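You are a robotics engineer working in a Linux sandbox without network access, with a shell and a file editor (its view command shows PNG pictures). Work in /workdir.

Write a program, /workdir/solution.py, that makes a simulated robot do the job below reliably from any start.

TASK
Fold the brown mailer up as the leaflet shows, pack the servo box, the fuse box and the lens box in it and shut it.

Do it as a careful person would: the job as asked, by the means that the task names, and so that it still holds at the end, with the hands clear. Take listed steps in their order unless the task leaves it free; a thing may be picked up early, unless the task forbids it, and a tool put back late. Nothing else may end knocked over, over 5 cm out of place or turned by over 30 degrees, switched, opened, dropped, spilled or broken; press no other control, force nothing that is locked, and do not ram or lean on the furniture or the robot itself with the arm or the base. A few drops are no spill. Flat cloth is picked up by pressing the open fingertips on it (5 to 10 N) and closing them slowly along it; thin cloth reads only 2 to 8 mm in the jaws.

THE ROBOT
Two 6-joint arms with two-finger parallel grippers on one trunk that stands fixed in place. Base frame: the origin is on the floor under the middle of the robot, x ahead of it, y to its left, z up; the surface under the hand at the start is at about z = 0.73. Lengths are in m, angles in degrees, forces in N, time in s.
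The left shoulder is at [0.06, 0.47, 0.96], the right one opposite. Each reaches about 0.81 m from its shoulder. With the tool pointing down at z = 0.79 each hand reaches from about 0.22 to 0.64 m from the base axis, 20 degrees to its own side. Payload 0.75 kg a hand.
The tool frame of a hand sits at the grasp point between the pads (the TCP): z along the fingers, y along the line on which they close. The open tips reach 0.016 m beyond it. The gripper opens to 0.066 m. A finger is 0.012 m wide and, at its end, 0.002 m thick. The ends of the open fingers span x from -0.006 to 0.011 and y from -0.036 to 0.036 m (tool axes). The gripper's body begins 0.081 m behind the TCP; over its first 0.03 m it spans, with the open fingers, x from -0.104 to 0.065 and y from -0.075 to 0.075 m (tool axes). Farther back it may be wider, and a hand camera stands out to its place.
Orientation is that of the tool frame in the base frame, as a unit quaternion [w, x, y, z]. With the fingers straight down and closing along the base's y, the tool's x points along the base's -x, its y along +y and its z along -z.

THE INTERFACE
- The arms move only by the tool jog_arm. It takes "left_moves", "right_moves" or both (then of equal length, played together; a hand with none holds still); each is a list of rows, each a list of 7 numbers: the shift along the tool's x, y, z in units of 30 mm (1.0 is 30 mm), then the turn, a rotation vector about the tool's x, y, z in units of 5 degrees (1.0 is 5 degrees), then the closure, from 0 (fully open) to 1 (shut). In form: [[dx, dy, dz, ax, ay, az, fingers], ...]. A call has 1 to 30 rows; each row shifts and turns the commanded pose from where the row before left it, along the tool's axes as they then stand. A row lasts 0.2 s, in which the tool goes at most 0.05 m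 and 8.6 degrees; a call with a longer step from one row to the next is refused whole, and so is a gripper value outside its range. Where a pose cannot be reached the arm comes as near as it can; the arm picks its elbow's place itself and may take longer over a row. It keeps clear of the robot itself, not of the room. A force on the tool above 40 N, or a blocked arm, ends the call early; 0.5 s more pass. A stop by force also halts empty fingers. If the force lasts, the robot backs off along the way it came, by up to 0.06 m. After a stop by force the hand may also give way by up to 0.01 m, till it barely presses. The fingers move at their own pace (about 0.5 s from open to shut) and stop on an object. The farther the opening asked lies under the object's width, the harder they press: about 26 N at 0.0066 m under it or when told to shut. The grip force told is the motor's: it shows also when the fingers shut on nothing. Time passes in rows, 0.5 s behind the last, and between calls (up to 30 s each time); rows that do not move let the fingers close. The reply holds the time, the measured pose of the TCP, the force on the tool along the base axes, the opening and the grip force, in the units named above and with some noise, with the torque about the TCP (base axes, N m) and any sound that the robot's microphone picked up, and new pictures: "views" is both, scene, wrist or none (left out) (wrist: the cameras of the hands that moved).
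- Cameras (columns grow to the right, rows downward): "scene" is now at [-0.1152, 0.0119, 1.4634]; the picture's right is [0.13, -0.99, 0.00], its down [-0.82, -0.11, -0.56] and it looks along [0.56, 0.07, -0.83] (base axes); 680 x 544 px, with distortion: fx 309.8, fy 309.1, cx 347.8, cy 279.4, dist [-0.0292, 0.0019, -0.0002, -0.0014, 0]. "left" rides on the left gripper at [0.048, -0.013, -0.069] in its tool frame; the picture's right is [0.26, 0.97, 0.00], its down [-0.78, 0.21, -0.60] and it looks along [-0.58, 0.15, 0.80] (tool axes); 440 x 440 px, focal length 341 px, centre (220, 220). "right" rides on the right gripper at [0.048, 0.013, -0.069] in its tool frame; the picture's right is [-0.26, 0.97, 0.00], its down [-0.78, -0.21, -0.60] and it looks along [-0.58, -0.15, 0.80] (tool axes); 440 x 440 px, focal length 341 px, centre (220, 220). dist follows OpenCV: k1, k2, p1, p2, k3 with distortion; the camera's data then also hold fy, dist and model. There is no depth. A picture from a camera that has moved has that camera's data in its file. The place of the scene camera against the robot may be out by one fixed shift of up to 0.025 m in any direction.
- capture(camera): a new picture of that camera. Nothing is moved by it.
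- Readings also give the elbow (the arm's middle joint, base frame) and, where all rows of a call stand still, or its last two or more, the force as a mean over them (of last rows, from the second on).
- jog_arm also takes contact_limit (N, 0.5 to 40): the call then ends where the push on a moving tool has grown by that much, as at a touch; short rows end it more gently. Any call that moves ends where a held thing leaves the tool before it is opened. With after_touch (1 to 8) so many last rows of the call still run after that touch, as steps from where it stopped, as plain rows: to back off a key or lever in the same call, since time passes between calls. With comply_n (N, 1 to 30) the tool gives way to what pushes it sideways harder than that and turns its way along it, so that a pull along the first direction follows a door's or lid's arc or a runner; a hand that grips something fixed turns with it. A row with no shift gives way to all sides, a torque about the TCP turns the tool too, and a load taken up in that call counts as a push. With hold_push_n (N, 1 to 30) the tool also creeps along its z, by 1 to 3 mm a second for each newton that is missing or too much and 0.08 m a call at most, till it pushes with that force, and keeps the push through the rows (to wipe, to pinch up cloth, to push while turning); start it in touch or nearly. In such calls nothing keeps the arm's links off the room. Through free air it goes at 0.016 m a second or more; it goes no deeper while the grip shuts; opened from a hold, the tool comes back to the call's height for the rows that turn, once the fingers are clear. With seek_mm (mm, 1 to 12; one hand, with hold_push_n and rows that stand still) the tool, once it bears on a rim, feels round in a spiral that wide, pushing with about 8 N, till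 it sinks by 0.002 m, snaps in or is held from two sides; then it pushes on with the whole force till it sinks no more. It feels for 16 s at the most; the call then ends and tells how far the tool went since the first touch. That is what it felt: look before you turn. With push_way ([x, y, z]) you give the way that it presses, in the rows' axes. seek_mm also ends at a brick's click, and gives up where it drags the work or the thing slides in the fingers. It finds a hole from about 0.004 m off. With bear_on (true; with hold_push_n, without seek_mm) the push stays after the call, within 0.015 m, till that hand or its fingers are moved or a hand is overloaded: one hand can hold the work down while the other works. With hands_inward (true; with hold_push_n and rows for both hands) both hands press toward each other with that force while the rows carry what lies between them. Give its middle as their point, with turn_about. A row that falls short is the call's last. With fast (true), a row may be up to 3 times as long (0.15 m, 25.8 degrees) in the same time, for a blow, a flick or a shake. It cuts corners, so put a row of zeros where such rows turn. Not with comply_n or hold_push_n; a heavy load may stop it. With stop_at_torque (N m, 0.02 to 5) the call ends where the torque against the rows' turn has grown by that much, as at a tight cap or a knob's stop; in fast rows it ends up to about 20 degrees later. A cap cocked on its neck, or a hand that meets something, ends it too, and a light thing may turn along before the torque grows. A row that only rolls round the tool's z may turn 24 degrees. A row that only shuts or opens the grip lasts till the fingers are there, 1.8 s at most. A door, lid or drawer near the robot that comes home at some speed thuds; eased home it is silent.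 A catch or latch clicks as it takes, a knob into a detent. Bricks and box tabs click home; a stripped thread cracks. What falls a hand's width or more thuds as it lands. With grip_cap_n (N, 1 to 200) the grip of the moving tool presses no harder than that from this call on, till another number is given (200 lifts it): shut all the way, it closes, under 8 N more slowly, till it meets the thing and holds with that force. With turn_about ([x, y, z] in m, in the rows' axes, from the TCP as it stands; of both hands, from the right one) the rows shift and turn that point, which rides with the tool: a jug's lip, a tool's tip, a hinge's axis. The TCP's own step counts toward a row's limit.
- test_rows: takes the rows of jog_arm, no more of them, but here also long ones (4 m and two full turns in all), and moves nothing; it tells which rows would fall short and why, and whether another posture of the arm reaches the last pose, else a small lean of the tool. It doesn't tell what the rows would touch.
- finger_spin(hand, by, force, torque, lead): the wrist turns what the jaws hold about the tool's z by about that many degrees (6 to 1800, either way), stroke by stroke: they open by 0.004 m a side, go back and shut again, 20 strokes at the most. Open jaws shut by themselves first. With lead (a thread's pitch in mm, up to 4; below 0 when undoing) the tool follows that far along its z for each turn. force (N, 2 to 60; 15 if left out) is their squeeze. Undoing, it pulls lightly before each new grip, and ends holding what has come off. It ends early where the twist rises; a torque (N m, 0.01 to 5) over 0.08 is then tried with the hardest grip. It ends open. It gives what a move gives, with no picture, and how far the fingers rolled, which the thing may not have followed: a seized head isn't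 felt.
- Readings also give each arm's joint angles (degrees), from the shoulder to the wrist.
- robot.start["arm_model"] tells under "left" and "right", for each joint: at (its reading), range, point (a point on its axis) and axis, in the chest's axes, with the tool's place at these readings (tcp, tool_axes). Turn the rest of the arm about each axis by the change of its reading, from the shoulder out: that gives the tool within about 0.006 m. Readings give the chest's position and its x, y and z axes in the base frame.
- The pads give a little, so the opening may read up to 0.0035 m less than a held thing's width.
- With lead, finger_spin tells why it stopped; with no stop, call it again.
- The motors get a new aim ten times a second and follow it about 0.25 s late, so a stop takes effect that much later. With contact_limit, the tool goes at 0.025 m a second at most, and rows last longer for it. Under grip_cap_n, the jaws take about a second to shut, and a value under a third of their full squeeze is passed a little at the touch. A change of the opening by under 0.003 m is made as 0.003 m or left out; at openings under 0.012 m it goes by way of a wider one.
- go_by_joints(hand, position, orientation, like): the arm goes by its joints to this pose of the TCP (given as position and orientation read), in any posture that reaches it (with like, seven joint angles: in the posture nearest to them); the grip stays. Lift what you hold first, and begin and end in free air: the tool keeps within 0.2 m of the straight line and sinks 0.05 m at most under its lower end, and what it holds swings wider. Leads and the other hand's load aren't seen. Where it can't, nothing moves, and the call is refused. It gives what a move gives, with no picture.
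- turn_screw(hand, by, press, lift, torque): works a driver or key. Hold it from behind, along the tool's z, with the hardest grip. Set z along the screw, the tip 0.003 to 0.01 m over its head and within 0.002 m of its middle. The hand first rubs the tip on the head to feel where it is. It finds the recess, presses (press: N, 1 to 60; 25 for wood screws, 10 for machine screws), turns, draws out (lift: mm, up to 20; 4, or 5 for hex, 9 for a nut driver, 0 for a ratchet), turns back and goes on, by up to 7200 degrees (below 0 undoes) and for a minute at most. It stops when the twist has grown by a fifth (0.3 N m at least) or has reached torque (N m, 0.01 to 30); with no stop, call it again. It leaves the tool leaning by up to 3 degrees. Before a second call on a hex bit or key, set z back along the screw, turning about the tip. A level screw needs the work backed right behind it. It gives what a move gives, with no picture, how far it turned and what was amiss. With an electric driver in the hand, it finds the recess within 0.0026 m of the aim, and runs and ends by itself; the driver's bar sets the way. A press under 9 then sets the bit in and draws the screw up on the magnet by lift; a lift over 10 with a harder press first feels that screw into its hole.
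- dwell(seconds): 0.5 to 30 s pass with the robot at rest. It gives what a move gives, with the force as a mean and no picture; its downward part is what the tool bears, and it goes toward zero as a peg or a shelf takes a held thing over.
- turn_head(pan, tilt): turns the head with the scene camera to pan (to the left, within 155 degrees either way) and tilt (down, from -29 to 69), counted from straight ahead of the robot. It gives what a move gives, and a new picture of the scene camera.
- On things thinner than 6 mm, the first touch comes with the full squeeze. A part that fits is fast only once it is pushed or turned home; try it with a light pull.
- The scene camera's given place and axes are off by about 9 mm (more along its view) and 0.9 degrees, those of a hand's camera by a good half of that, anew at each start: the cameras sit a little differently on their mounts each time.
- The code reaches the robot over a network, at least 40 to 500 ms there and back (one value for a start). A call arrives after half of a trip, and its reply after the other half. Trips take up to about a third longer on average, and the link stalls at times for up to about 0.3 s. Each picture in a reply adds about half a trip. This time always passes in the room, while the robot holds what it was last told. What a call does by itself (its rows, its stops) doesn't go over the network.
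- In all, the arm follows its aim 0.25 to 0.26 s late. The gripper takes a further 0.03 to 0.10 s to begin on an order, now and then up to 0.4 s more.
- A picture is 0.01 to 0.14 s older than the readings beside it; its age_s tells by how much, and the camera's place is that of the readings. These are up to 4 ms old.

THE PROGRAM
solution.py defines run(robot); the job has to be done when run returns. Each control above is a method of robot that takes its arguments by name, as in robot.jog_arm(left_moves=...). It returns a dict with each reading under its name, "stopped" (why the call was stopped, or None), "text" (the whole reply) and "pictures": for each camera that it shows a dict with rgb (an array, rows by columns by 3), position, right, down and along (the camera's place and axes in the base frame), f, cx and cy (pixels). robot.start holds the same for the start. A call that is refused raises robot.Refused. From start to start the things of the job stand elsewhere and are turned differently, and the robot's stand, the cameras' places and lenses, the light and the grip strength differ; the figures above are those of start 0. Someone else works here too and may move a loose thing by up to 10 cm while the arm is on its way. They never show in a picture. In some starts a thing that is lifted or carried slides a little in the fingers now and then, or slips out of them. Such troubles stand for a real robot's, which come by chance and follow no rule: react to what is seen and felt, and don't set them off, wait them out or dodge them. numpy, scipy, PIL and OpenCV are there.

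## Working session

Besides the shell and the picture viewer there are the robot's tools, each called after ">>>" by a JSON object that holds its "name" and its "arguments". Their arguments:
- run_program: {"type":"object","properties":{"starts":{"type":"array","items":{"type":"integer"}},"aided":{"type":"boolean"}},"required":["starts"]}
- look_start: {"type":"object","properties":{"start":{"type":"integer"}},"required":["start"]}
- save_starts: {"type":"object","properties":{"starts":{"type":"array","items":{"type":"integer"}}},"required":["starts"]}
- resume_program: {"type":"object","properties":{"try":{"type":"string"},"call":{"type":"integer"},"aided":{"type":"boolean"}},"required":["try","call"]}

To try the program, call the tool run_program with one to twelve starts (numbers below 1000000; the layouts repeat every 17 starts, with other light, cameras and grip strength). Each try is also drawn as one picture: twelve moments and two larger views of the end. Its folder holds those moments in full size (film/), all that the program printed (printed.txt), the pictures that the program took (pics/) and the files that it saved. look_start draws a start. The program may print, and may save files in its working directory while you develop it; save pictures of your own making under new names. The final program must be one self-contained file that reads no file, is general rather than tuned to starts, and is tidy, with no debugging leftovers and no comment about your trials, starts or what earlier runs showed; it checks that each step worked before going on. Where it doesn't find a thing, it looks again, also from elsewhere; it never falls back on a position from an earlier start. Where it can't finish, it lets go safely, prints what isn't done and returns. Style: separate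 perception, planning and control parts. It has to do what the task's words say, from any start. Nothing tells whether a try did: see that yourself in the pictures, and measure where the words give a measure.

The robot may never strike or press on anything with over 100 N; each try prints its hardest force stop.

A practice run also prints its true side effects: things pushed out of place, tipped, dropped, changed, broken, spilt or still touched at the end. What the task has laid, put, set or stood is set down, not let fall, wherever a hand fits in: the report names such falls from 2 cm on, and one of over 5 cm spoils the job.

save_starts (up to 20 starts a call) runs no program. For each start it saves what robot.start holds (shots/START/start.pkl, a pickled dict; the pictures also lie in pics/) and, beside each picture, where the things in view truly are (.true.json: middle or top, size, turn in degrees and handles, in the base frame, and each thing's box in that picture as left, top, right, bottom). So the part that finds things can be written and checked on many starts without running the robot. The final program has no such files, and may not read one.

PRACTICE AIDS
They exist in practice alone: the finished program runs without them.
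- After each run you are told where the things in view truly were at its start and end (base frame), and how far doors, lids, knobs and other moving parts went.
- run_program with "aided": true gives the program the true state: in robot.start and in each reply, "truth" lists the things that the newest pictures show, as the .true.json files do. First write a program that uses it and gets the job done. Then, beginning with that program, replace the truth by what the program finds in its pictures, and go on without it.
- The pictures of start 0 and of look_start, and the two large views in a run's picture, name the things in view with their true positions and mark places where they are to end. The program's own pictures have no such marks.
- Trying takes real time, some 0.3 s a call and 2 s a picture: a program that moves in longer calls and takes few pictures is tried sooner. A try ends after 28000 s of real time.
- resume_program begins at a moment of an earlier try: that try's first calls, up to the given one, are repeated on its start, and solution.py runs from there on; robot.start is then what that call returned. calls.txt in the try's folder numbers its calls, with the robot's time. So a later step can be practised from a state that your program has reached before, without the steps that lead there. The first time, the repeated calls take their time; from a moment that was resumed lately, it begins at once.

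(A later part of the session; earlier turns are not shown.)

```bash
cd /workdir; cat src/g_poses.py
```

```text
def pushing_pose(belief, hinge, angle, spot, axes, grip=1.0, finger=0, panel=None, folds=None):
    """The pose whose fingers hold a hinge at an angle by bearing on a panel's outer face.

    The fingertip is near `spot` (flat u, v in mm); where the finger's flank would meet the panel first,
    the hand stands back by that much.
    """
    panel = panel or hinge
    rotation, shift = belief.frames({**(folds or {}), hinge: angle})[panel]
    pose = at_tip(rotation @ vec(*spot, 0) * MM + shift, axes, grip, finger)
    flat = (finger_cloud(pose, finger) - shift) @ rotation
    intrusion = flat[beside_panel(panel, flat) < 1.5 * MM, 2].max(initial=0)
    return pose._replace(position=pose.position - intrusion * rotation[:, 2])


def inner_normal(belief, panel, folds):
    return belief.frames(folds)[panel][0][:, 2]


def anchor_pose(belief, hand):
    """Both open fingers on a flat side wall, which keeps the blank from sliding and from turning."""
    u = np.clip(284 - belief.point(0, SIDE[hand] * 180, 0)[0] / MM, 0, 38)
    return at_tip(belief.point(u, SIDE[hand] * 151, 5), belief.axes @ attitude(hand, 32, 0, -90), grip_for(min(66, 104 - 2 * u)))


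TowHold = namedtuple("TowHold", "panel u v angles")


def towing_pose(belief, hand, hold):
    """The fingertips together on a flat panel; the hand's attitude does not follow the mailer's."""
    return at_tip(belief.point(hold.u, SIDE[hand] * hold.v, 5), attitude(hand, *hold.angles), 0.94)


def carried(pose, start, end):
    """Where a hand that grips the mailer goes when that goes from one place to another."""
    return shifted(swung(pose, vec(*start[:2], 0), Z, np.degrees(end[2] - start[2])), vec(*(end - start)[:2], 0))


def towed(pose, start, end):
    """Where a hand goes when the spot under its fingertips goes with the mailer from one place to another."""
    spot = (pose.position + pose.axes @ TIP - vec(*start[:2], 0)) * (1, 1, 0)
    return shifted(pose, vec(*(end - start)[:2], 0) + turn(Z, end[2] - start[2]) @ spot - spot)


Nip = namedtuple("Nip", "panel spot finger tilt roll gap push squeeze")
NIP_LEVEL = -3.6  # the roll at which one finger stands on the card and the other just bears on the table


def nip_for(hand, part):
    """How a hand creases up a flat panel; `finger` is the one that stands on the card."""
    s = SIDE[hand]
    return {"inner": Nip(hand + " inner", (0, 216 * s), -s, 0, 42, 5, 15, 6),
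            "wing": Nip(hand + " wing", (184, 132.4 * s), -s, -28, 33, 8, 15, 6),
            "flat front": Nip("front", (-115.7, -35 * s), s, -12, 28, 3.5, 19, 11),
            "front": Nip("front", (-115.7, -35 * s), s, -25, 40, 3.5, 19, 12)}[part]


def nip_axes(outward, nip, roll):
    closing = -nip.finger * outward
    upright = np.array([np.cross(closing, -Z), closing, -Z]).T
    return rot(np.cross(outward, Z), roll) @ rot(closing, nip.tilt) @ upright


def tilt_rise(nip):
    """How much higher the middle of a tilted fingertip is than its lower corner."""
    return 5.75 * MM * abs(np.sin(np.radians(nip.tilt)))


def nip_pose(belief, nip, roll, opening=FULL_OPENING):
    """One finger stands on the card behind a hinge, the other at the panel's edge; a roll lifts that edge."""
    outward = belief.axes @ PANELS[nip.panel].outward
    foot = belief.point(*nip.spot, 3.3) - (FULL_OPENING - nip.gap * MM) * outward
    rise = tilt_rise(nip) + 2.5 * MM * np.sin(np.radians(roll))
    return at_tip(foot + Z * rise, nip_axes(outward, nip, roll), grip_for(opening / MM), nip.finger)


def curl_pose(belief, nip, start, angle):
    """The outer finger of the nip, turning the front wall over from the angle `start`."""
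    inward = belief.axes @ X
    roll, tilt, under = (np.interp(angle, (55, 90), ends)
                         for ends in ((0, -12), (nip.tilt, -18), (59 * np.sin(np.radians(start)) - 4, 21)))
    downward, nip = rot(belief.axes @ Y, max(angle, 84 + roll)) @ inward, nip._replace(tilt=tilt)
    point = belief.point(*nip.spot, 0, "front", {"front": angle}) + under * MM * downward
    grip = np.interp(angle, (min(start, 70), 80), (0, 0.5))
    return at_tip(point + Z * tilt_rise(nip), nip_axes(-inward, nip, roll), grip, -nip.finger)


def scoop_pose(belief, hand, v):
    """The hand leaning over, its lower finger on the table, to slide under a wing."""
    s = SIDE[hand]
    return at_tip(belief.point(184, s * v, 4.5), belief.axes @ attitude(hand, 52), 0.0, s)


def wing_hold_pose(belief, hand, back, grip=1.0):
    """The hand holding a wing while the back wall, and the lid with it, stand at an angle."""
    s, wing, along = SIDE[hand], hand + " wing", scoop_pose(belief, hand, 0).axes[:, 2]
    closing = -unit(np.cross(along, belief.axes @ rot(-Y, back) @ X))
    folds = {"back": back, wing: np.degrees(np.arctan(np.tan(np.radians(36)) * np.cos(np.radians(back))))}
    axes = np.array([np.cross(closing, along), closing, along]).T
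    pose = at_tip(belief.point(184, s * 110, 1.5, wing, folds), axes, grip, s)
    hinge = belief.point(184, s * 82, 1.5, wing, folds), belief.frames(folds)[wing][0] @ PANELS[wing].axis
    return swung(pose, *hinge, np.interp(back, (50, 100), (0, -12)))


def back_push_pose(belief, hand, angle):
    """Shut fingers turning the back wall by the tuck."""
    axes = belief.axes @ attitude(hand, np.interp(angle, (95, 135), (45, 20)))
    return pushing_pose(belief, "back", angle, (np.interp(angle, (60, 130), (235, 248)), SIDE[hand] * 55), axes, panel="tuck")


def ear_push_pose(belief, hand, wall, angle):
    """Shut fingers turning an ear in; that first draws its wall upright, and then pushes it back out."""
    share, pushed_out = angle / 150, 90 if wall in belief.settled else 68
    dragged = np.interp(angle, (0, 40, 90, 150), (belief.fold(wall), 90, 90, pushed_out))
    if wall == "front":
        u, angles = -77, (45 - 5 * share, 3 + 10 * share, -25)
    else:
        u, angles = 85, (53 - 10 * share, -1 - 32 * share, 40)
    axes = belief.axes @ attitude(hand, *angles)
    return pushing_pose(belief, f"{hand} {wall} ear", angle, (u, SIDE[hand] * 128), axes, folds={wall: dragged})


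UPRIGHT = 88  # the angle of front and back wall at which a side wall rolls freely over their ears


def floor_hold_pose(belief, hand):
    """The fingertips together on the floor, clear of the far side wall's swing."""
    return at_tip(belief.point(-4, SIDE[hand] * 22, 5), belief.axes @ attitude(hand, 15, -10, -90), 0.94)


def ear_span_pose(belief, hand, walls, start):
    """The fingers lying across the sloping tops of a side's two ears, like the keystone of an arch.

    Their opening then sets the angles `walls` of front and back wall, which stood at `start` when the fingers landed.
    """
    s, along = SIDE[hand], np.interp(np.mean(start), (60, 74), (45, 37))
    folds = dict(zip(("front", "back"), walls))
    front, back = (belief.point(way * (130.8 - 0.635 * along), s * (89.7 + along), 1.5, f"{hand} {wall} ear", folds)
                   for way, wall in zip((-1, 1), folds))
    run, _, rise = belief.axes.T @ (back - front)
    axes = belief.axes @ attitude(hand, 62, -np.degrees(np.arctan2(rise, run)), 90)
    return Pose((front + back) / 2 - axes @ vec(10.6, 0, 7) * MM, axes, grip_for(np.hypot(run, rise) / MM - 12.4))


WALL_LIFTING = (  # outer, top and inner fold; the finger's reach past the inner hinge; lean, pitch, spin; opening; u; push
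    (0, 0, 20, 48, 44, 0, 90, 40, 8, 0),
    (2, 3, 42, 48, 47, 0, 90, 40, 8, 1),
    (8, 6, 50, 46, 54, 0, 90, 40, 8, 1),
    (13, 7, 44, 22, 54, 0, 90, 40, 0, 1),
    (24, 7, 36, 19, 48, 0, 90, 40, 0, 2),
    (48, 8, 34, 20, 45, 0, 90, 40, 0, 2),
    (88, 8, 34, 22, 40, 0, 90, 40, 0, 2),
    (62, 4, 28, 22, 42, 0, 90, 40, 0, 1),
    (40, 0, 20, 22, 44, 0, 90, 40, 0, 0))
WALL_ROLLING = (
    (90, 6, 34, 3.7, 12, -19, 180, 34, 8, 3),
    (91, 40, 38, 3.7, 8, -22, 180, 34, 8, 9),
    (91, 68, 38, 5, 3, -24, 180, 34, 8, 7),
    (91, 88, 42, 8, 0, -24, 180, 34, 8, 4),
    (90, 94, 48, 27, 0, -24, 180, 38, 8, 2),
    (90, 96, 60, 52, 0, -24, 180, 38, 8, 1))


def wall_hinges(hand):
    return [f"{hand} {part}" for part in ("outer", "top", "inner")]


def side_ears(hand):
    return [f"{hand} front ear", f"{hand} back ear"]


def locked_folds(hand):
    """The angles at which a locked side wall holds itself, its ears and the walls that they hang on."""
    return dict(zip(wall_hinges(hand) + side_ears(hand) + ["front", "back"], (90, 86, 94, 90, 90, 89, 90)))


def lifting_keys(belief, hand):
    """Key values for sliding a finger under a side wall's edge, swinging the wall up and letting it spring back."""
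    keys = np.array(WALL_LIFTING, float)
    keys[0, :3] = [belief.fold(name) for name in wall_hinges(hand)] - vec(0, 0, 3)
    keys[1:7, :3] = np.maximum(keys[1:7, :3], keys[0, :3] + (0, 0, 12))
    return keys


def rolling_keys(belief, hand):
    """Key values for pushing a half-raised side wall upright and rolling it over its ears."""
    folds, keys = vec(*map(belief.fold, wall_hinges(hand))), np.array(WALL_ROLLING, float)
    if folds[1:].sum() > 90:
        return clawing_keys(folds)
    keys[:4, 1:3] = np.maximum(keys[:4, 1:3], folds[1:])
    rising = np.repeat(keys[:1], 2, 0)
    rising[:, :3] = folds, (folds + keys[0, :3]) / 2
    slope = rising[:, 0] + np.minimum(rising[:, 1:3].sum(1), 35)
    for column, values in zip((4, 5, 6), ((36, 26, 17, 12), (-3, -8, -14, -19), (115, 135, 160, 180))):
        rising[:, column] = np.interp(slope, (60, 75, 100, 130), values)
    return np.vstack([rising, keys])


def clawing_keys(folds):
    """Key values for a wall that is curled already: the outer finger raises it and the inner one folds it down."""
    low, upright = vec(-12, 38, -7, 126, 66, -22, 1), vec(-12, 12, -19, 180, 45, 8, 2)
    stages = [(outer, *between_keys([low, upright], np.interp(outer, (45, 90), (0, 1)))) for outer in np.linspace(folds[0], 90, 3)]
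    stages += [(90, -28, 4, -24, 180, 40, 8, 2), (90, -46, 0, -24, 180, 34, 8, 2)]
    return np.array([(outer, *folds[1:], *rest) for outer, *rest in stages])


def wall_pose(belief, hand, keys):
    """The finger that lifts a side wall or rolls it over its ears, and the direction in which it pushes."""
    *angles, reach, lean, pitch, spin, opening, u, _ = keys
    folds, s = dict(zip(wall_hinges(hand), angles)), SIDE[hand]
    panel, finger = (hand + " inner", s) if reach > 0 else (hand + " outer", -s)
    axes = belief.axes @ attitude(hand, lean, pitch, spin)
    pose = pushing_pose(belief, panel, folds[panel], (u, s * (159 + reach)), axes, grip_for(opening), finger, folds=folds)
    return off_table(pose, 1.5 * MM), inner_normal(belief, panel, folds)


def over_wall_pose(belief, hand, u, v, z, opening):
    return at_tip(belief.point(u, SIDE[hand] * v, z), belief.axes @ attitude(hand, 0, -24, 180), grip_for(opening))


def wall_pinch_pose(belief, hand, opening):
    """The jaws round a rolled side wall at this opening, the outer finger at the outer wall."""
    return over_wall_pose(belief, hand, 8, 94.5 - opening / 2, 12, opening)


def inside_hold_pose(belief, hand, box):
    """Shut fingers on a packed box, which holds the mailer down."""
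    spot = box.place + belief.axes @ vec(*{"left": (-6, -10), "right": (8, 8)}[hand], 0) * MM
    return at_tip(spot + Z * (BOX_HEIGHT + 2 * MM), belief.axes @ attitude(hand, 0, -29, 180))


def wall_hold_pose(belief, hand):
    """One finger on top of a side wall, the hand leaning out of the lid's way."""
    s = SIDE[hand]
    return at_tip(belief.point(0, s * 89.5, 62.3), belief.axes @ attitude(hand, 55), 0.55, -s)


def tuck_hold_pose(belief, hand, angle, grip=1.0):
    point = belief.point(256, SIDE[hand] * 58, 1.5, "tuck", {"tuck": angle})
    return at_tip(point, belief.axes @ attitude(hand, 72, -angle, -90), grip)


def wing_pose(belief, hand, angle):
    """One finger behind the lid, the other folding a wing toward it."""
    s, opening = SIDE[hand], np.interp(angle, (0, 100, 120, 140, 160, 175), (52, 48, 41, 30, 19, 9))
    axes = belief.axes @ attitude(hand, 70, 0, -90)
    return pushing_pose(belief, hand + " wing", angle, (172, s * 120), axes, grip_for(opening), s)


def crease_pose(belief, hand, lid, tuck):
    """The fingers on the root of the tuck, drawing the lid forward."""
    share = np.clip((lid + tuck - 60) / 116, 0, 1)
    axes = belief.axes @ attitude(hand, 35 - 28 * share, -5 - 44 * share)
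    return pushing_pose(belief, "tuck", tuck, (238.5, -SIDE[hand] * 30), axes, 0.94, folds={"lid": lid})


def straddle_pose(belief, hand, lid, tuck, reach=31):
    """One finger on the tuck and one on the lid, astride their crease."""
    s, opening = SIDE[hand], 2 * reach * np.cos(np.radians(tuck / 2)) + 3.3
    axes = belief.axes @ attitude(hand, 12, 90 - lid - tuck / 2, 90)
    return pushing_pose(belief, "tuck", tuck, (225.5 + reach, -s * 30), axes, grip_for(opening), -s, folds={"lid": lid})


def lid_press_pose(belief, hand, lid, opening=52, pitch=-12):
    s, axes = SIDE[hand], belief.axes @ attitude(hand, 12, pitch, 90)
    return pushing_pose(belief, "lid", lid, (194.5, -s * 30), axes, grip_for(opening), s)
```

```bash
cd /workdir; cat src/k_control.py; cat src/m_skills.py
```

```text
# ----------------------------------------------------------------------------
# Control
# ----------------------------------------------------------------------------

SAG_PER_METRE = np.radians([0, 2.65, 1.3, 5.5, 5.5, 0])
UNLOADED_PLAY = np.radians([0.3, 0.22, 0.29, 0.22, 0.13, 0.34])
JOINT_STIFFNESS = vec(55, 265, 227, 37, 37, 10)
JOINT_ENDS = np.radians([(-174.5, -103.5, 2.5, -174.5, -104.5, -174.5), (174.5, 69.5, 177.5, 174.5, 125.5, 174.5)])


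def sag_at(hand, joints):
    """How far the hand's weight turns each joint."""
    tool, axes, pivots, directions = chain(hand, joints)
    return SAG_PER_METRE * (directions * np.cross(tool - 0.12 * axes[:, 2] - pivots, -Z)).sum(1)


def blend(a, b, share):
    swing = from_rotvec(share * to_rotvec(a.axes.T @ b.axes))
    return Pose(a.position + share * (b.position - a.position), a.axes @ swing, b.grip)


def steps_between(a, b, step, step_angle):
    angle = np.degrees(np.linalg.norm(to_rotvec(a.axes.T @ b.axes)))
    return max(1, int(np.ceil(max(np.linalg.norm(b.position - a.position) / step, angle / step_angle) - 1e-6)))


def subdivide(paths, step, step_angle):
    """The paths of one or two hands, cut together into short steps; their first poses are left out."""
    length = max(len(path) for path in paths.values())
    paths = {hand: path + path[-1:] * (length - len(path)) for hand, path in paths.items()}
    fine = {hand: [] for hand in paths}
    for k in range(1, length):
        count = max(steps_between(path[k - 1], path[k], step, step_angle) for path in paths.values())
        for hand, path in paths.items():
            fine[hand] += [blend(path[k - 1], path[k], (i + 1) / count) for i in range(count)]
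    return fine


def jog_row(a, b):
    shift = a.axes.T @ (b.position - a.position) / 0.03
    swing = np.degrees(to_rotvec(a.axes.T @ b.axes)) / 5
    return [float(value) for value in (*shift, *swing, b.grip)]


class Arm:
    """What an arm was last told: the true pose wanted, and the command that makes up for its errors.

    `push` is the force that the hand is to exert at `pusher`, a point in the tool's frame.
    """

    def __init__(self, hand, goal, command, joints):
        self.hand, self.goal, self.command, self.joints = hand, goal, command, joints
        self.slack, self.push, self.pusher = np.zeros(6), np.zeros(3), TIP
        self.carrying = False

    def command_for(self, pose, belief):
        zeros, foot = belief.x[ZEROS[self.hand]], belief.x[FOOT[self.hand]]
        true = inverse_kinematics(self.hand, pose.position - foot, pose.axes, self.joints + zeros)
        if true is None:
            raise NoWay(f"the {self.hand} arm cannot reach {np.round(pose.position, 3)}")
        tool, axes, pivots, directions = chain(self.hand, true)
        torques = (directions * np.cross(tool + axes @ self.pusher - pivots, self.push)).sum(1)
        joints, sag = true - zeros + torques / JOINT_STIFFNESS, sag_at(self.hand, true)
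        play = UNLOADED_PLAY + 0.42 * np.abs(sag)
        self.slack = np.clip(self.slack + 6 * (joints - self.joints), -play, play)
        self.joints, self.goal = joints, pose
        wanted = joints + self.slack - sag
        allowed = np.clip(wanted, *JOINT_ENDS)
        if np.abs(wanted - allowed).max() > np.radians(4):
            raise NoWay(f"a joint of the {self.hand} arm is at its end")
        return Pose(*chain(self.hand, allowed)[:2], pose.grip)


class Rig:
    """Moves the hands in true coordinates, with the calibration held in the belief."""

    def __init__(self, robot):
        self.robot, self.reply, self.belief, self.arms = robot, robot.start, Belief(), {}
        self.clicks, self.last_moved = 0, "left"
        for hand in SIDE:
            self.resync(hand, self.resting_command(hand, 0.0))

    def call(self, name, **arguments):
        try:
            reply = getattr(self.robot, name)(**arguments)
        except self.robot.Refused as refusal:
            raise Failure(f"{name} was refused ({refusal})") from refusal
        self.clicks += str(reply.get("heard")).count("click")
        self.reply = {**self.reply, "pictures": {}, "heard": None, **reply}
        return self.reply

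    def resting_command(self, hand, grip):
        """The command that keeps an arm where it is; a stop leaves both arms with theirs."""
        joints = read_joints(self.reply, hand)
        return Pose(*chain(hand, joints - 0.8 * sag_at(hand, joints))[:2], grip)

    def resync(self, hand, command):
        """Takes the arm to be where it is wanted, under a given command."""
        self.arms[hand] = Arm(hand, self.pose(hand, command.grip), command, read_joints(self.reply, hand))

    def pose(self, hand, grip=None):
        tool = self.belief.arm(hand, read_joints(self.reply, hand))[:2]
        return Pose(*tool, self.arms[hand].goal.grip if grip is None else grip)

    def goal(self, hand):
        return self.arms[hand].goal

    def opening(self, hand):
        return self.reply[hand + "_gripper_width"]

    def grips(self, hand):
        return self.goal(hand).grip == 1 and self.opening(hand) > MM

    def tip(self, hand, finger=0):
        position, axes, _ = self.pose(hand)
        return position + axes @ (TIP + Y * finger * self.opening(hand) / 2)

    def torque(self, hand):
        return vec(*self.reply[hand + "_wrist_torque"])

    def lag(self, hand):
        return self.pose(hand).position - self.goal(hand).position

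    def jump(self, hand, pose):
        """Goes by the joints to a pose in free air; the wrist is then unwound and the command is known exactly."""
        x, y, z, w = map(float, Rotation.from_matrix(pose.axes).as_quat())
        self.call("go_by_joints", hand=hand, position=pose.position.tolist(), orientation=[w, x, y, z],
                  like=joint_readings(hand, upright_joints(hand, pose.position, pose.axes)))
        self.resync(hand, pose._replace(grip=self.goal(hand).grip))

    def move(self, paths, step=0.03, step_angle=6.5, hold=0, **options):
        """Moves one or both hands along straight lines through poses."""
        wanted = subdivide({h: [self.goal(h)] + list(path) for h, path in paths.items()}, step, step_angle)
        arms = {h: copy.copy(self.arms[h]) for h in paths}
        commands = {h: [arms[h].command_for(pose, self.belief) for pose in path] for h, path in wanted.items()}
        self.arms.update(arms)
        self.follow({h: path + path[-1:] * hold for h, path in commands.items()}, options)

    def follow(self, commands, options):
        while any(commands.values()):
            commands = subdivide({h: [self.arms[h].command] + path for h, path in commands.items()}, 0.048, 8.4)
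            played = self.play({h: path[:30] for h, path in commands.items()}, options)
            commands = {h: path[played:] for h, path in commands.items()}

    def play(self, commands, options):
        """Sends one call's worth of commands and tells how many of them were carried out."""
        rows = {h + "_moves": [jog_row(a, b) for a, b in zip([self.arms[h].command] + path, path)]
                for h, path in commands.items()}
        reply = self.call("jog_arm", **rows, **options)
        row = re.search(r"stopped in row (\d+)", reply["text"])
        played = int(row.group(1)) if row else max(len(path) for path in commands.values())
        for hand, path in commands.items():
            self.arms[hand].command, self.last_moved = path[played - 1], hand
        stop = reply["stopped"] or ("out of reach" if "out of reach" in reply["text"] else "")
        if "left the tool" in stop and not any(self.arms[hand].carrying for hand in commands):
            self.take_up_again()
        elif stop:
            for hand in SIDE:
                self.resync(hand, self.resting_command(hand, self.arms[hand].command.grip))
            raise Failure(f"a move was cut short ({stop})")
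        return played

    def take_up_again(self):
        """Restores the commands after a harmless stop."""
        commands = {hand: [arm.command] for hand, arm in self.arms.items()}
        for hand, arm in self.arms.items():
            arm.command = self.resting_command(hand, arm.command.grip)
        self.follow(commands, {})

    def go(self, hand, *poses, **options):
        self.move({hand: poses}, **options)

    def shift(self, hand, by, **options):
        self.go(hand, shifted(self.goal(hand), by), **options)

    def grip(self, hand, grip, hold=2, **options):
        self.go(hand, self.goal(hand)._replace(grip=grip), hold=hold, **options)

    def land(self, hand, pose, step=0.004, **options):
        """Goes slowly to a nearby pose, making up for how far the hand now is beside its goal."""
        self.go(hand, shifted(pose, -self.lag(hand) * (1, 1, 0)), step=step, **options)

    def back_out(self, hand, distance, **options):
        self.shift(hand, -distance * self.goal(hand).axes[:, 2], **options)

    def exert(self, hand, force, finger=0, at=TIP):
        """Sets the force that a point of a finger is to exert in the moves that follow."""
        self.arms[hand].push = np.zeros(3) + force
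        self.arms[hand].pusher = at + Y * finger * self.opening(hand) / 2

    def press(self, hand, force, finger=0):
        """Makes a hand push down with a force where it stands; 0 lets go."""
        start = self.arms[hand].push
        for share in (0.4, 1.0) if force else (1.0,):
            self.exert(hand, start + share * (-Z * force - start), finger)
            self.go(hand, self.goal(hand))

    def pressing(self, hand):
        return self.arms[hand].push.any()

    def wait(self, seconds):
        for waited in range(0, seconds, 30):
            self.call("dwell", seconds=min(30, seconds - waited))

    def view(self, camera):
        return View(camera, self.call("capture", camera=camera))


FREE_GRIP = {"grip_cap_n": 200}
TOWING_PUSH = 11


class Skills:
    """Looking, travelling and holding: what all steps of the job are made of."""

    def __init__(self, robot):
        self.rig = Rig(robot)
        self.belief = self.rig.belief
        self.bay, self.boxes, self.last_views = None, {}, {}
        self.failed_grasps = {name: [] for name in BOX_SIZE}
        self.former = {}  # the angles that folds had before the latest work on them

    def view(self, camera):
        self.last_views[camera] = self.rig.view(camera)
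        return self.last_views[camera]

    def look(self, *hands, slip=0.7 * MM, earlier=()):
        """Updates the belief from the scene camera and some hands' cameras; the mailer may have moved by `slip`."""
        self.belief.unsettle(slip, 0.7)
        outcome = updated(self.belief, [*map(self.view, ("scene", *hands)), *earlier], self.former)
        self.belief.adopt(outcome.belief)
        return outcome

    def visit_vantage(self, hand, hinges, prior, earlier):
        """Takes a hand's camera, if it can, to where it sees some hinges best, from another side than `earlier`."""
        joints = {h: read_joints(self.rig.reply, h) for h in SIDE}
        view = self.last_views[hand].imagined(joints, {h: self.rig.opening(h) for h in SIDE})
        doubtful = self.belief.copy()
        doubtful.cov = prior.cov
        for pose in best_vantages(doubtful, self.obstacles(hand), view, hinges, earlier)[:6]:
            with contextlib.suppress(NoWay):
                self.travel(hand, pose, hold=2)
                return True
        return False

    def measure(self, hand, hinges, least=2):
        """Looks at some hinges till their angles are known; where there is room, from at least so many sides."""
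        prior, views = self.belief.copy(), []
        while len(views) < 4 and self.visit_vantage(hand, hinges, prior, views):
            self.belief.adopt(prior)
            missed = self.look(hand, slip=3 * MM, earlier=views).missed
            views.append(self.last_views[hand])
            if all(self.belief.knows(name) and len(views) >= least + (name in missed) for name in hinges):
                break
        if not all(map(self.belief.knows, hinges)):
            raise Failure(f"the {hinges[0]} part is not to be seen")
        self.former = {}

    def obstacles(self, hand, belief=None, without=None, load=(), other_at_home=False):
        other = OTHER[hand]
        pose = home(other) if other_at_home else self.rig.pose(other)
        clouds = [box_cloud(box) for box in self.boxes.values() if box.name != without]
        clouds.append(arm_cloud(other, upright_joints(other, pose.position, pose.axes), pose.grip))
        return Obstacles(hand, (belief or self.belief).frames(), self.bay, np.vstack(clouds), load)

    def both_obstacles(self, **options):
        """The obstacles for each hand while the other is at home."""
        return {hand: self.obstacles(hand, other_at_home=True, **options) for hand in SIDE}

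    def travel(self, hand, goal, **options):
        if self.rig.pressing(hand):
            self.retire(hand)
        route = plan_route(self.obstacles(hand), self.rig.goal(hand), goal, waypoints(self.belief, hand))
        self.rig.go(hand, *route, **options)

    def approach(self, hand, plan, back=0.06):
        """Travels to just before the pose that plan() gives, looks again from there, and moves in."""
        for _ in range(3):
            pose = off_table(plan())
            self.travel(hand, above(pose, back), hold=2, **FREE_GRIP)
            self.look(hand)
            if np.linalg.norm(off_table(plan()).position - pose.position) < 0.012:
                pose = off_table(plan())
                self.rig.go(hand, above(pose, back), pose)
                return
        raise Failure("the mailer does not stay in its place")

    def retire(self, hand, back=0.06):
        """Lifts a hand off what it bears on or holds."""
        self.rig.exert(hand, 0)
        if self.rig.grips(hand):
            self.rig.grip(hand, grip_for(self.rig.opening(hand) / MM + 20), **FREE_GRIP)
        pose = self.rig.goal(hand)
        self.rig.go(hand, shifted(pose, 8 * MM * Z), above(pose, back))

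    def go_home(self, hand):
        if np.linalg.norm(self.rig.goal(hand).position - home(hand).position) > 0.03:
            self.travel(hand, home(hand), **FREE_GRIP)

    def let_go(self):
        """Frees both hands from wherever a step has left them, and takes them home."""
        for hand in (self.rig.last_moved, OTHER[self.rig.last_moved]):
            self.rig.exert(hand, 0)
            with contextlib.suppress(Failure):
                if self.rig.tip(hand)[2] < TABLE + 0.2:
                    self.rig.grip(hand, grip_for(self.rig.opening(hand) / MM + 10), **FREE_GRIP)
                    self.rig.shift(hand, 0.012 * Z, hold=1)
                    self.rig.back_out(hand, 0.06, step=0.012)
            with contextlib.suppress(Failure):
                self.travel(hand, home(hand), **FREE_GRIP)
            self.rig.jump(hand, home(hand))

    def recover(self):
        """Lets go after a mishap, and sees where the mailer is and how the folds stand that were being worked on."""
        self.let_go()
        before = self.belief.copy()
        doubtful = [name for name in HINGES if before.leeway(name) > 5]
        self.look(slip=0.01)
        for name in doubtful:
            self.belief.expect(name, before.fold(name), before.leeway(name))
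        for hand in SIDE:
            hinges = [name for name in doubtful if self.nearest_hand(name) == hand]
            if hinges:
                with contextlib.suppress(Failure):
                    self.measure(hand, hinges)
                self.go_home(hand)

    def nearest_hand(self, panel="floor"):
        return hand_for(self.belief.middle(panel)[1])

    def ensure(self, aim, done, act, tries=3):
        """Acts till an aim is seen to be reached; after a mishap the hands let go and all is looked at anew."""
        for _ in range(tries):
            if done():
                return
            try:
                act()
            except Failure as failure:
                print(f"While trying to {aim}: {failure}.")
                self.recover()
        if not done():
            raise Failure(f"could not {aim}")

    @contextlib.contextmanager
    def folding(self, outcomes):
        """Work on hinges: afterwards they are expected at the given (angle, spread), or after a mishap anywhere."""
        before = {name: self.belief.fold(name) for name in outcomes}
        self.former = {name: angle for name, angle in before.items() if abs(outcomes[name][0] - angle) > 12}
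        try:
            yield
        except Failure:
            for name, (angle, spread) in outcomes.items():
                self.belief.expect(name, (angle + before[name]) / 2, max(spread, abs(angle - before[name]) / 3))
            raise
        for name, (angle, spread) in outcomes.items():
            self.belief.expect(name, angle, spread)

    def bear_on(self, hand, plan, force, finger=0, back=0.06):
        """Sets fingertips on the place that plan() gives and keeps pressing there."""
        if not self.rig.pressing(hand):
            self.approach(hand, lambda: shifted(plan(), 8 * MM * Z), back)
            self.rig.land(hand, plan())
            self.rig.press(hand, force, finger)

    def anchor(self, hand):
        """Holds the blank down with both fingers, rocking the hand till they bear alike."""
        rig = self.rig
        if not rig.pressing(hand):
            self.bear_on(hand, lambda: anchor_pose(self.belief, hand), 20)
            self.belief.doubt(hand + " inner", 4)
            for _ in range(4):
                pose = rig.goal(hand)
                axis = unit(np.cross(pose.axes[:, 1], Z))
                torque = rig.torque(hand) @ axis
                if abs(torque) < 0.22:
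                    break
                rig.go(hand, swung(pose, pose.position + pose.axes @ TIP, axis, np.clip(0.8 * torque, -0.6, 0.6)), hold=2)

    def tow(self, place):
        """Slides the mailer toward a place under a fingertip of each hand."""
        rig = self.rig
        holds, place = tow_plan(self.belief, self.both_obstacles, place)
        for hand in SIDE:
            self.go_home(hand)
        for hand, hold in holds.items():
            self.bear_on(hand, lambda: towing_pose(self.belief, hand, hold), TOWING_PUSH)
        start, offsets = self.belief.x[POSE].copy(), {hand: np.zeros(3) for hand in SIDE}
        held = {hand: rig.goal(hand)._replace(position=rig.pose(hand).position) for hand in SIDE}
        self.belief.x[POSE] = place
        self.belief.loosen(POSE, (5 * MM, 5 * MM, 0.04))
        for leg in np.split(np.linspace(start, place, 11)[1:], (4, 7, 9)):
            paths = {hand: [towed(held[hand], start, step) for step in leg] for hand in SIDE}
            for hand, path in paths.items():
                rig.exert(hand, TOWING_PUSH * (0.33 * unit(path[-1].position - rig.pose(hand).position) - Z))
            rig.move({hand: [shifted(pose, offsets[hand]) for pose in paths[hand]] for hand in SIDE}, step=0.008)
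            for hand, path in paths.items():
                offsets[hand] += 0.8 * (path[-1].position - rig.pose(hand).position) * (1, 1, 0)
        for hand in SIDE:
            rig.exert(hand, -TOWING_PUSH * Z)
        rig.move({hand: [shifted(rig.goal(hand), rig.lag(hand))] for hand in SIDE})
        for hand in SIDE:
            self.retire(hand)
        self.look(*SIDE)

    def bend(self, hand, hinge, top, pose, panel, force, seconds):
        """Pushes a hinge over to an angle, holds it there till the crease has set, and eases off."""
        rig = self.rig

        def normal(angle):
            return inner_normal(self.belief, panel, {hinge: angle})

        def short_of(angle):
            return shifted(pose(angle), -0.012 * normal(angle))

        self.approach(hand, lambda: short_of(self.belief.fold(hinge)))
        angles = np.linspace(self.belief.fold(hinge), top, 2 + int((top - self.belief.fold(hinge)) / 6))
        try:
            for part in np.array_split(angles, 2):
                rig.exert(hand, force * normal(part[-1]))
                rig.go(hand, *map(pose, part), step=0.012, step_angle=3)
            rig.wait(seconds)
        finally:
            reached = min(angles, key=lambda angle: np.linalg.norm(pose(angle).position - rig.goal(hand).position))
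            end = max(angles[0], 0.55 * reached - 15)
            rig.exert(hand, 0)
            rig.go(hand, *map(pose, np.linspace(reached, end, 6)), short_of(end), step=0.015)
        self.retire(hand)


class Boxes(Skills):
    """Finding and moving the small boxes."""

    def standing_height(self, place):
        frames, point = self.belief.frames(), vec(*place[:2], TABLE + CARD)[None]
        return CARD if min(panel_gap(frames, name, point) for name in PANELS) < 2 * MM else 0.0

    def sight_box(self, hand, name, near):
        """Updates a box's place from a hand's camera; tells whether the box is near that place."""
        box = fit_box(self.belief, self.view(hand), name, near, self.standing_height(near))
        if box and box.place[1] < self.bay.left + 0.08:
            self.boxes[name] = box
            return True
        return False

    def inspect(self, name, near):
        """Looks closely at a place where a box may be."""
        target = vec(*near[:2], TABLE + BOX_HEIGHT)
        hands = sorted(SIDE, key=lambda hand: np.linalg.norm(target - SHOULDER[hand]))
        for hand, spin in itertools.product(hands[:1 + (abs(near[1]) < 0.1)], (0, 150)):
            pose = vantage_near(self.obstacles(hand), target, 0.2, 0, -20 * (spin > 0) + 20 * (spin == 0), spin, 0.025)
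            if pose is not None:
                with contextlib.suppress(NoWay):
                    self.travel(hand, pose, hold=2)
                    if self.sight_box(hand, name, target):
                        return True
        return False

    def search_views(self):
        """Views of the bay: the scene camera's with the arms out of its way, then the hands' from above."""
        for hand in SIDE:
            self.go_home(hand)
        yield self.view("scene")
        middle = (self.bay.left + self.bay.right) / 2
        for hand, x, y in itertools.product(SIDE, (0.27, 0.46), (0.22, 0.05)):
            pose = vantage_near(self.obstacles(hand), vec(x, middle + SIDE[hand] * y, TABLE), 0.32, 0, 10, 90)
            if pose is not None:
                self.go_home(OTHER[hand])
                self.travel(hand, pose, hold=2)
                yield self.view(hand)

    def find_box(self, name):
        last, tried = self.boxes.pop(name, None), []
        centre = last.place[:2] if last else vec(0.38, (self.bay.left + self.bay.right) / 2)
        for view in self.search_views():
            spots = spot_boxes(self.belief, view, name, self.bay)
            for spot in sorted(spots, key=lambda spot: np.linalg.norm(spot - centre) + (spot[1] > self.bay.left)):
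                taken = [box.place[:2] for box in self.boxes.values()]
                if all(np.linalg.norm(spot - other) > 0.015 for other in tried + taken):
                    if self.inspect(name, spot):
                        return
                    tried.append(spot)
        raise Failure(f"the {name} box is not to be seen")

    def box(self, name):
        if name not in self.boxes:
            self.find_box(name)
        return self.boxes[name]

    def check_boxes(self, names):
        """Finds those of some boxes again that the scene camera does not show where they were."""
        view = self.view("scene")
        for name in names:
            box = self.boxes.get(name)
            spots = spot_boxes(self.belief, view, name, self.bay)
            if box is None or not (any(np.linalg.norm(spot - box.place[:2]) < 0.015 for spot in spots)
                                   or self.inspect(name, box.place)):
                self.find_box(name)

    def grasps(self, name):
        """The grasps for a box; for one at the bay's border they may reach over it."""
        box = self.box(name)
        grasps = rated_grasps(box, self.both_obstacles(without=name))
        if not grasps:
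            self.bay.clearings.append(box.place)
            grasps = rated_grasps(box, self.both_obstacles(without=name))
        return {grasp: room / (1 + self.failed_grasps[name].count(grasp)) for grasp, room in grasps.items()}

    def holds(self, hand, width):
        return width - 4.5 * MM < self.rig.opening(hand) < width + 2 * MM

    def pick(self, name, grasp):
        """Grips a box, if it is still where the grasp was planned; tells whether it does."""
        rig, hand, planned = self.rig, grasp.hand, self.boxes[name]
        self.go_home(OTHER[hand])
        self.travel(hand, hover_pose(planned, grasp), hold=2, **FREE_GRIP)
        if not self.sight_box(hand, name, planned.place):
            self.find_box(name)
            return False
        turned = wrap(self.boxes[name].yaw - planned.yaw, 180)
        box = self.boxes[name] = self.boxes[name]._replace(yaw=planned.yaw + turned)
        if abs(turned) > 8 or np.linalg.norm(box.place - planned.place) > 8 * MM:
            return False
        pose = grasp_pose(box, grasp)
        rig.go(hand, shifted(pose, 0.025 * Z), hold=1)
        rig.land(hand, pose, step=0.006, hold=1)
        if rig.lag(hand)[2] < 4 * MM:
            rig.grip(hand, 1.0, hold=4, grip_cap_n=15)
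            if self.holds(hand, grasp_width(box, grasp)):
                return True
            rig.grip(hand, pose.grip, **FREE_GRIP)
        rig.go(hand, shifted(pose, 0.025 * Z), hover_pose(box, grasp))
        return False

    def transfer(self, name, grasp, target, inside=False):
        """Carries a box, low over the table, to a target and sees where it has come to stand."""
        self.failed_grasps[name].append(tuple(grasp))
        if not self.pick(name, grasp):
            return
        rig, hand, box = self.rig, grasp.hand, self.boxes[name]
        offset = (rig.pose(hand).position - grasp_pose(box, grasp).position) @ rig.goal(hand).axes * (1, 0, 1)
        held, over, down = (shifted(pose, pose.axes @ offset)._replace(grip=1.0)
                            for pose in (grasp_pose(box, grasp), way_in(target, grasp, inside), grasp_pose(target, grasp)))
        obstacles = self.obstacles(hand, without=name, load=(box_cloud(box) - held.position) @ held.axes)
        stops = [shifted(held, 0.025 * Z), over]
        beside = shifted(down, self.belief.point(-20, SIDE[hand] * 160, 28) - target.place)
        if inside and obstacles.room_at(beside) > CLEARANCE:
            stops.insert(1, beside)
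        try:
            route = [pose for a, b in zip(stops, stops[1:])
                     for pose in plan_route(obstacles, a, b, waypoints(self.belief, hand))]
            rig.arms[hand].carrying = True
            rig.go(hand, stops[0], step=0.012)
            rig.go(hand, *route, hold=2)
            if not self.holds(hand, grasp_width(box, grasp)):
                raise Failure(f"the {name} box has slipped out")
            rig.go(hand, shifted(down, -0.028 * down.axes[:, 2]), step=0.015, hold=1)
            rig.land(hand, shifted(down, 6 * MM * Z), step=0.008, hold=1)
            rig.land(hand, down, step=0.003, hold=1)
            if rig.lag(hand)[2] > 5 * MM:
                raise Failure(f"the {name} box does not go down into its place")
        except Failure:
            del self.boxes[name]
            if rig.arms[hand].carrying and self.holds(hand, grasp_width(box, grasp)):
                rig.go(hand, *plan_route(obstacles, rig.goal(hand), stops[0], waypoints(self.belief, hand)), hold=1)
                rig.land(hand, held, hold=1)
            raise
        finally:
            rig.arms[hand].carrying = False
        self.boxes[name], self.failed_grasps[name] = target, []
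        rig.grip(hand, grasp_pose(target, grasp, 5).grip, **FREE_GRIP)
        rig.go(hand, way_in(target, grasp, inside), *([] if inside else [hover_pose(target, grasp)]), step=0.02, hold=2)
        if not (self.sight_box(hand, name, target.place) or self.inspect(name, target.place)):
            self.find_box(name)

    def park(self, names, zones, later=None):
        """Moves one of some boxes out of some zones, if it may be to where it is no hindrance later and easy to pack."""
        packing = supposed(self.belief, work_places(self.bay)[1], OPEN_BOX) if later else self.belief
        for name in names:
            plan = parking_plan(self.box(name), self.grasps(name), self.bay, self.both_obstacles(without=name), zones, later,
                                slot(packing, name), self.both_obstacles(belief=packing, without=name))
            if plan:
                return self.transfer(name, *plan)
        raise NoWay(f"no free place for the {' or '.join(names)} box")

    def make_room(self, needed, later):
        """Clears the outlines `needed` of boxes, and as far as there is room also those needed `later`."""
        def standing_in(zones):
            return [name for name in BOX_SIZE if zones.gap(self.box(name)) < 2 * MM]

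        needed, later = Zones(needed), Zones(later)
        self.check_boxes(BOX_SIZE)
        self.ensure("move the boxes out of the way", lambda: not standing_in(needed),
                    lambda: self.park(standing_in(needed), needed, later), tries=8)
```

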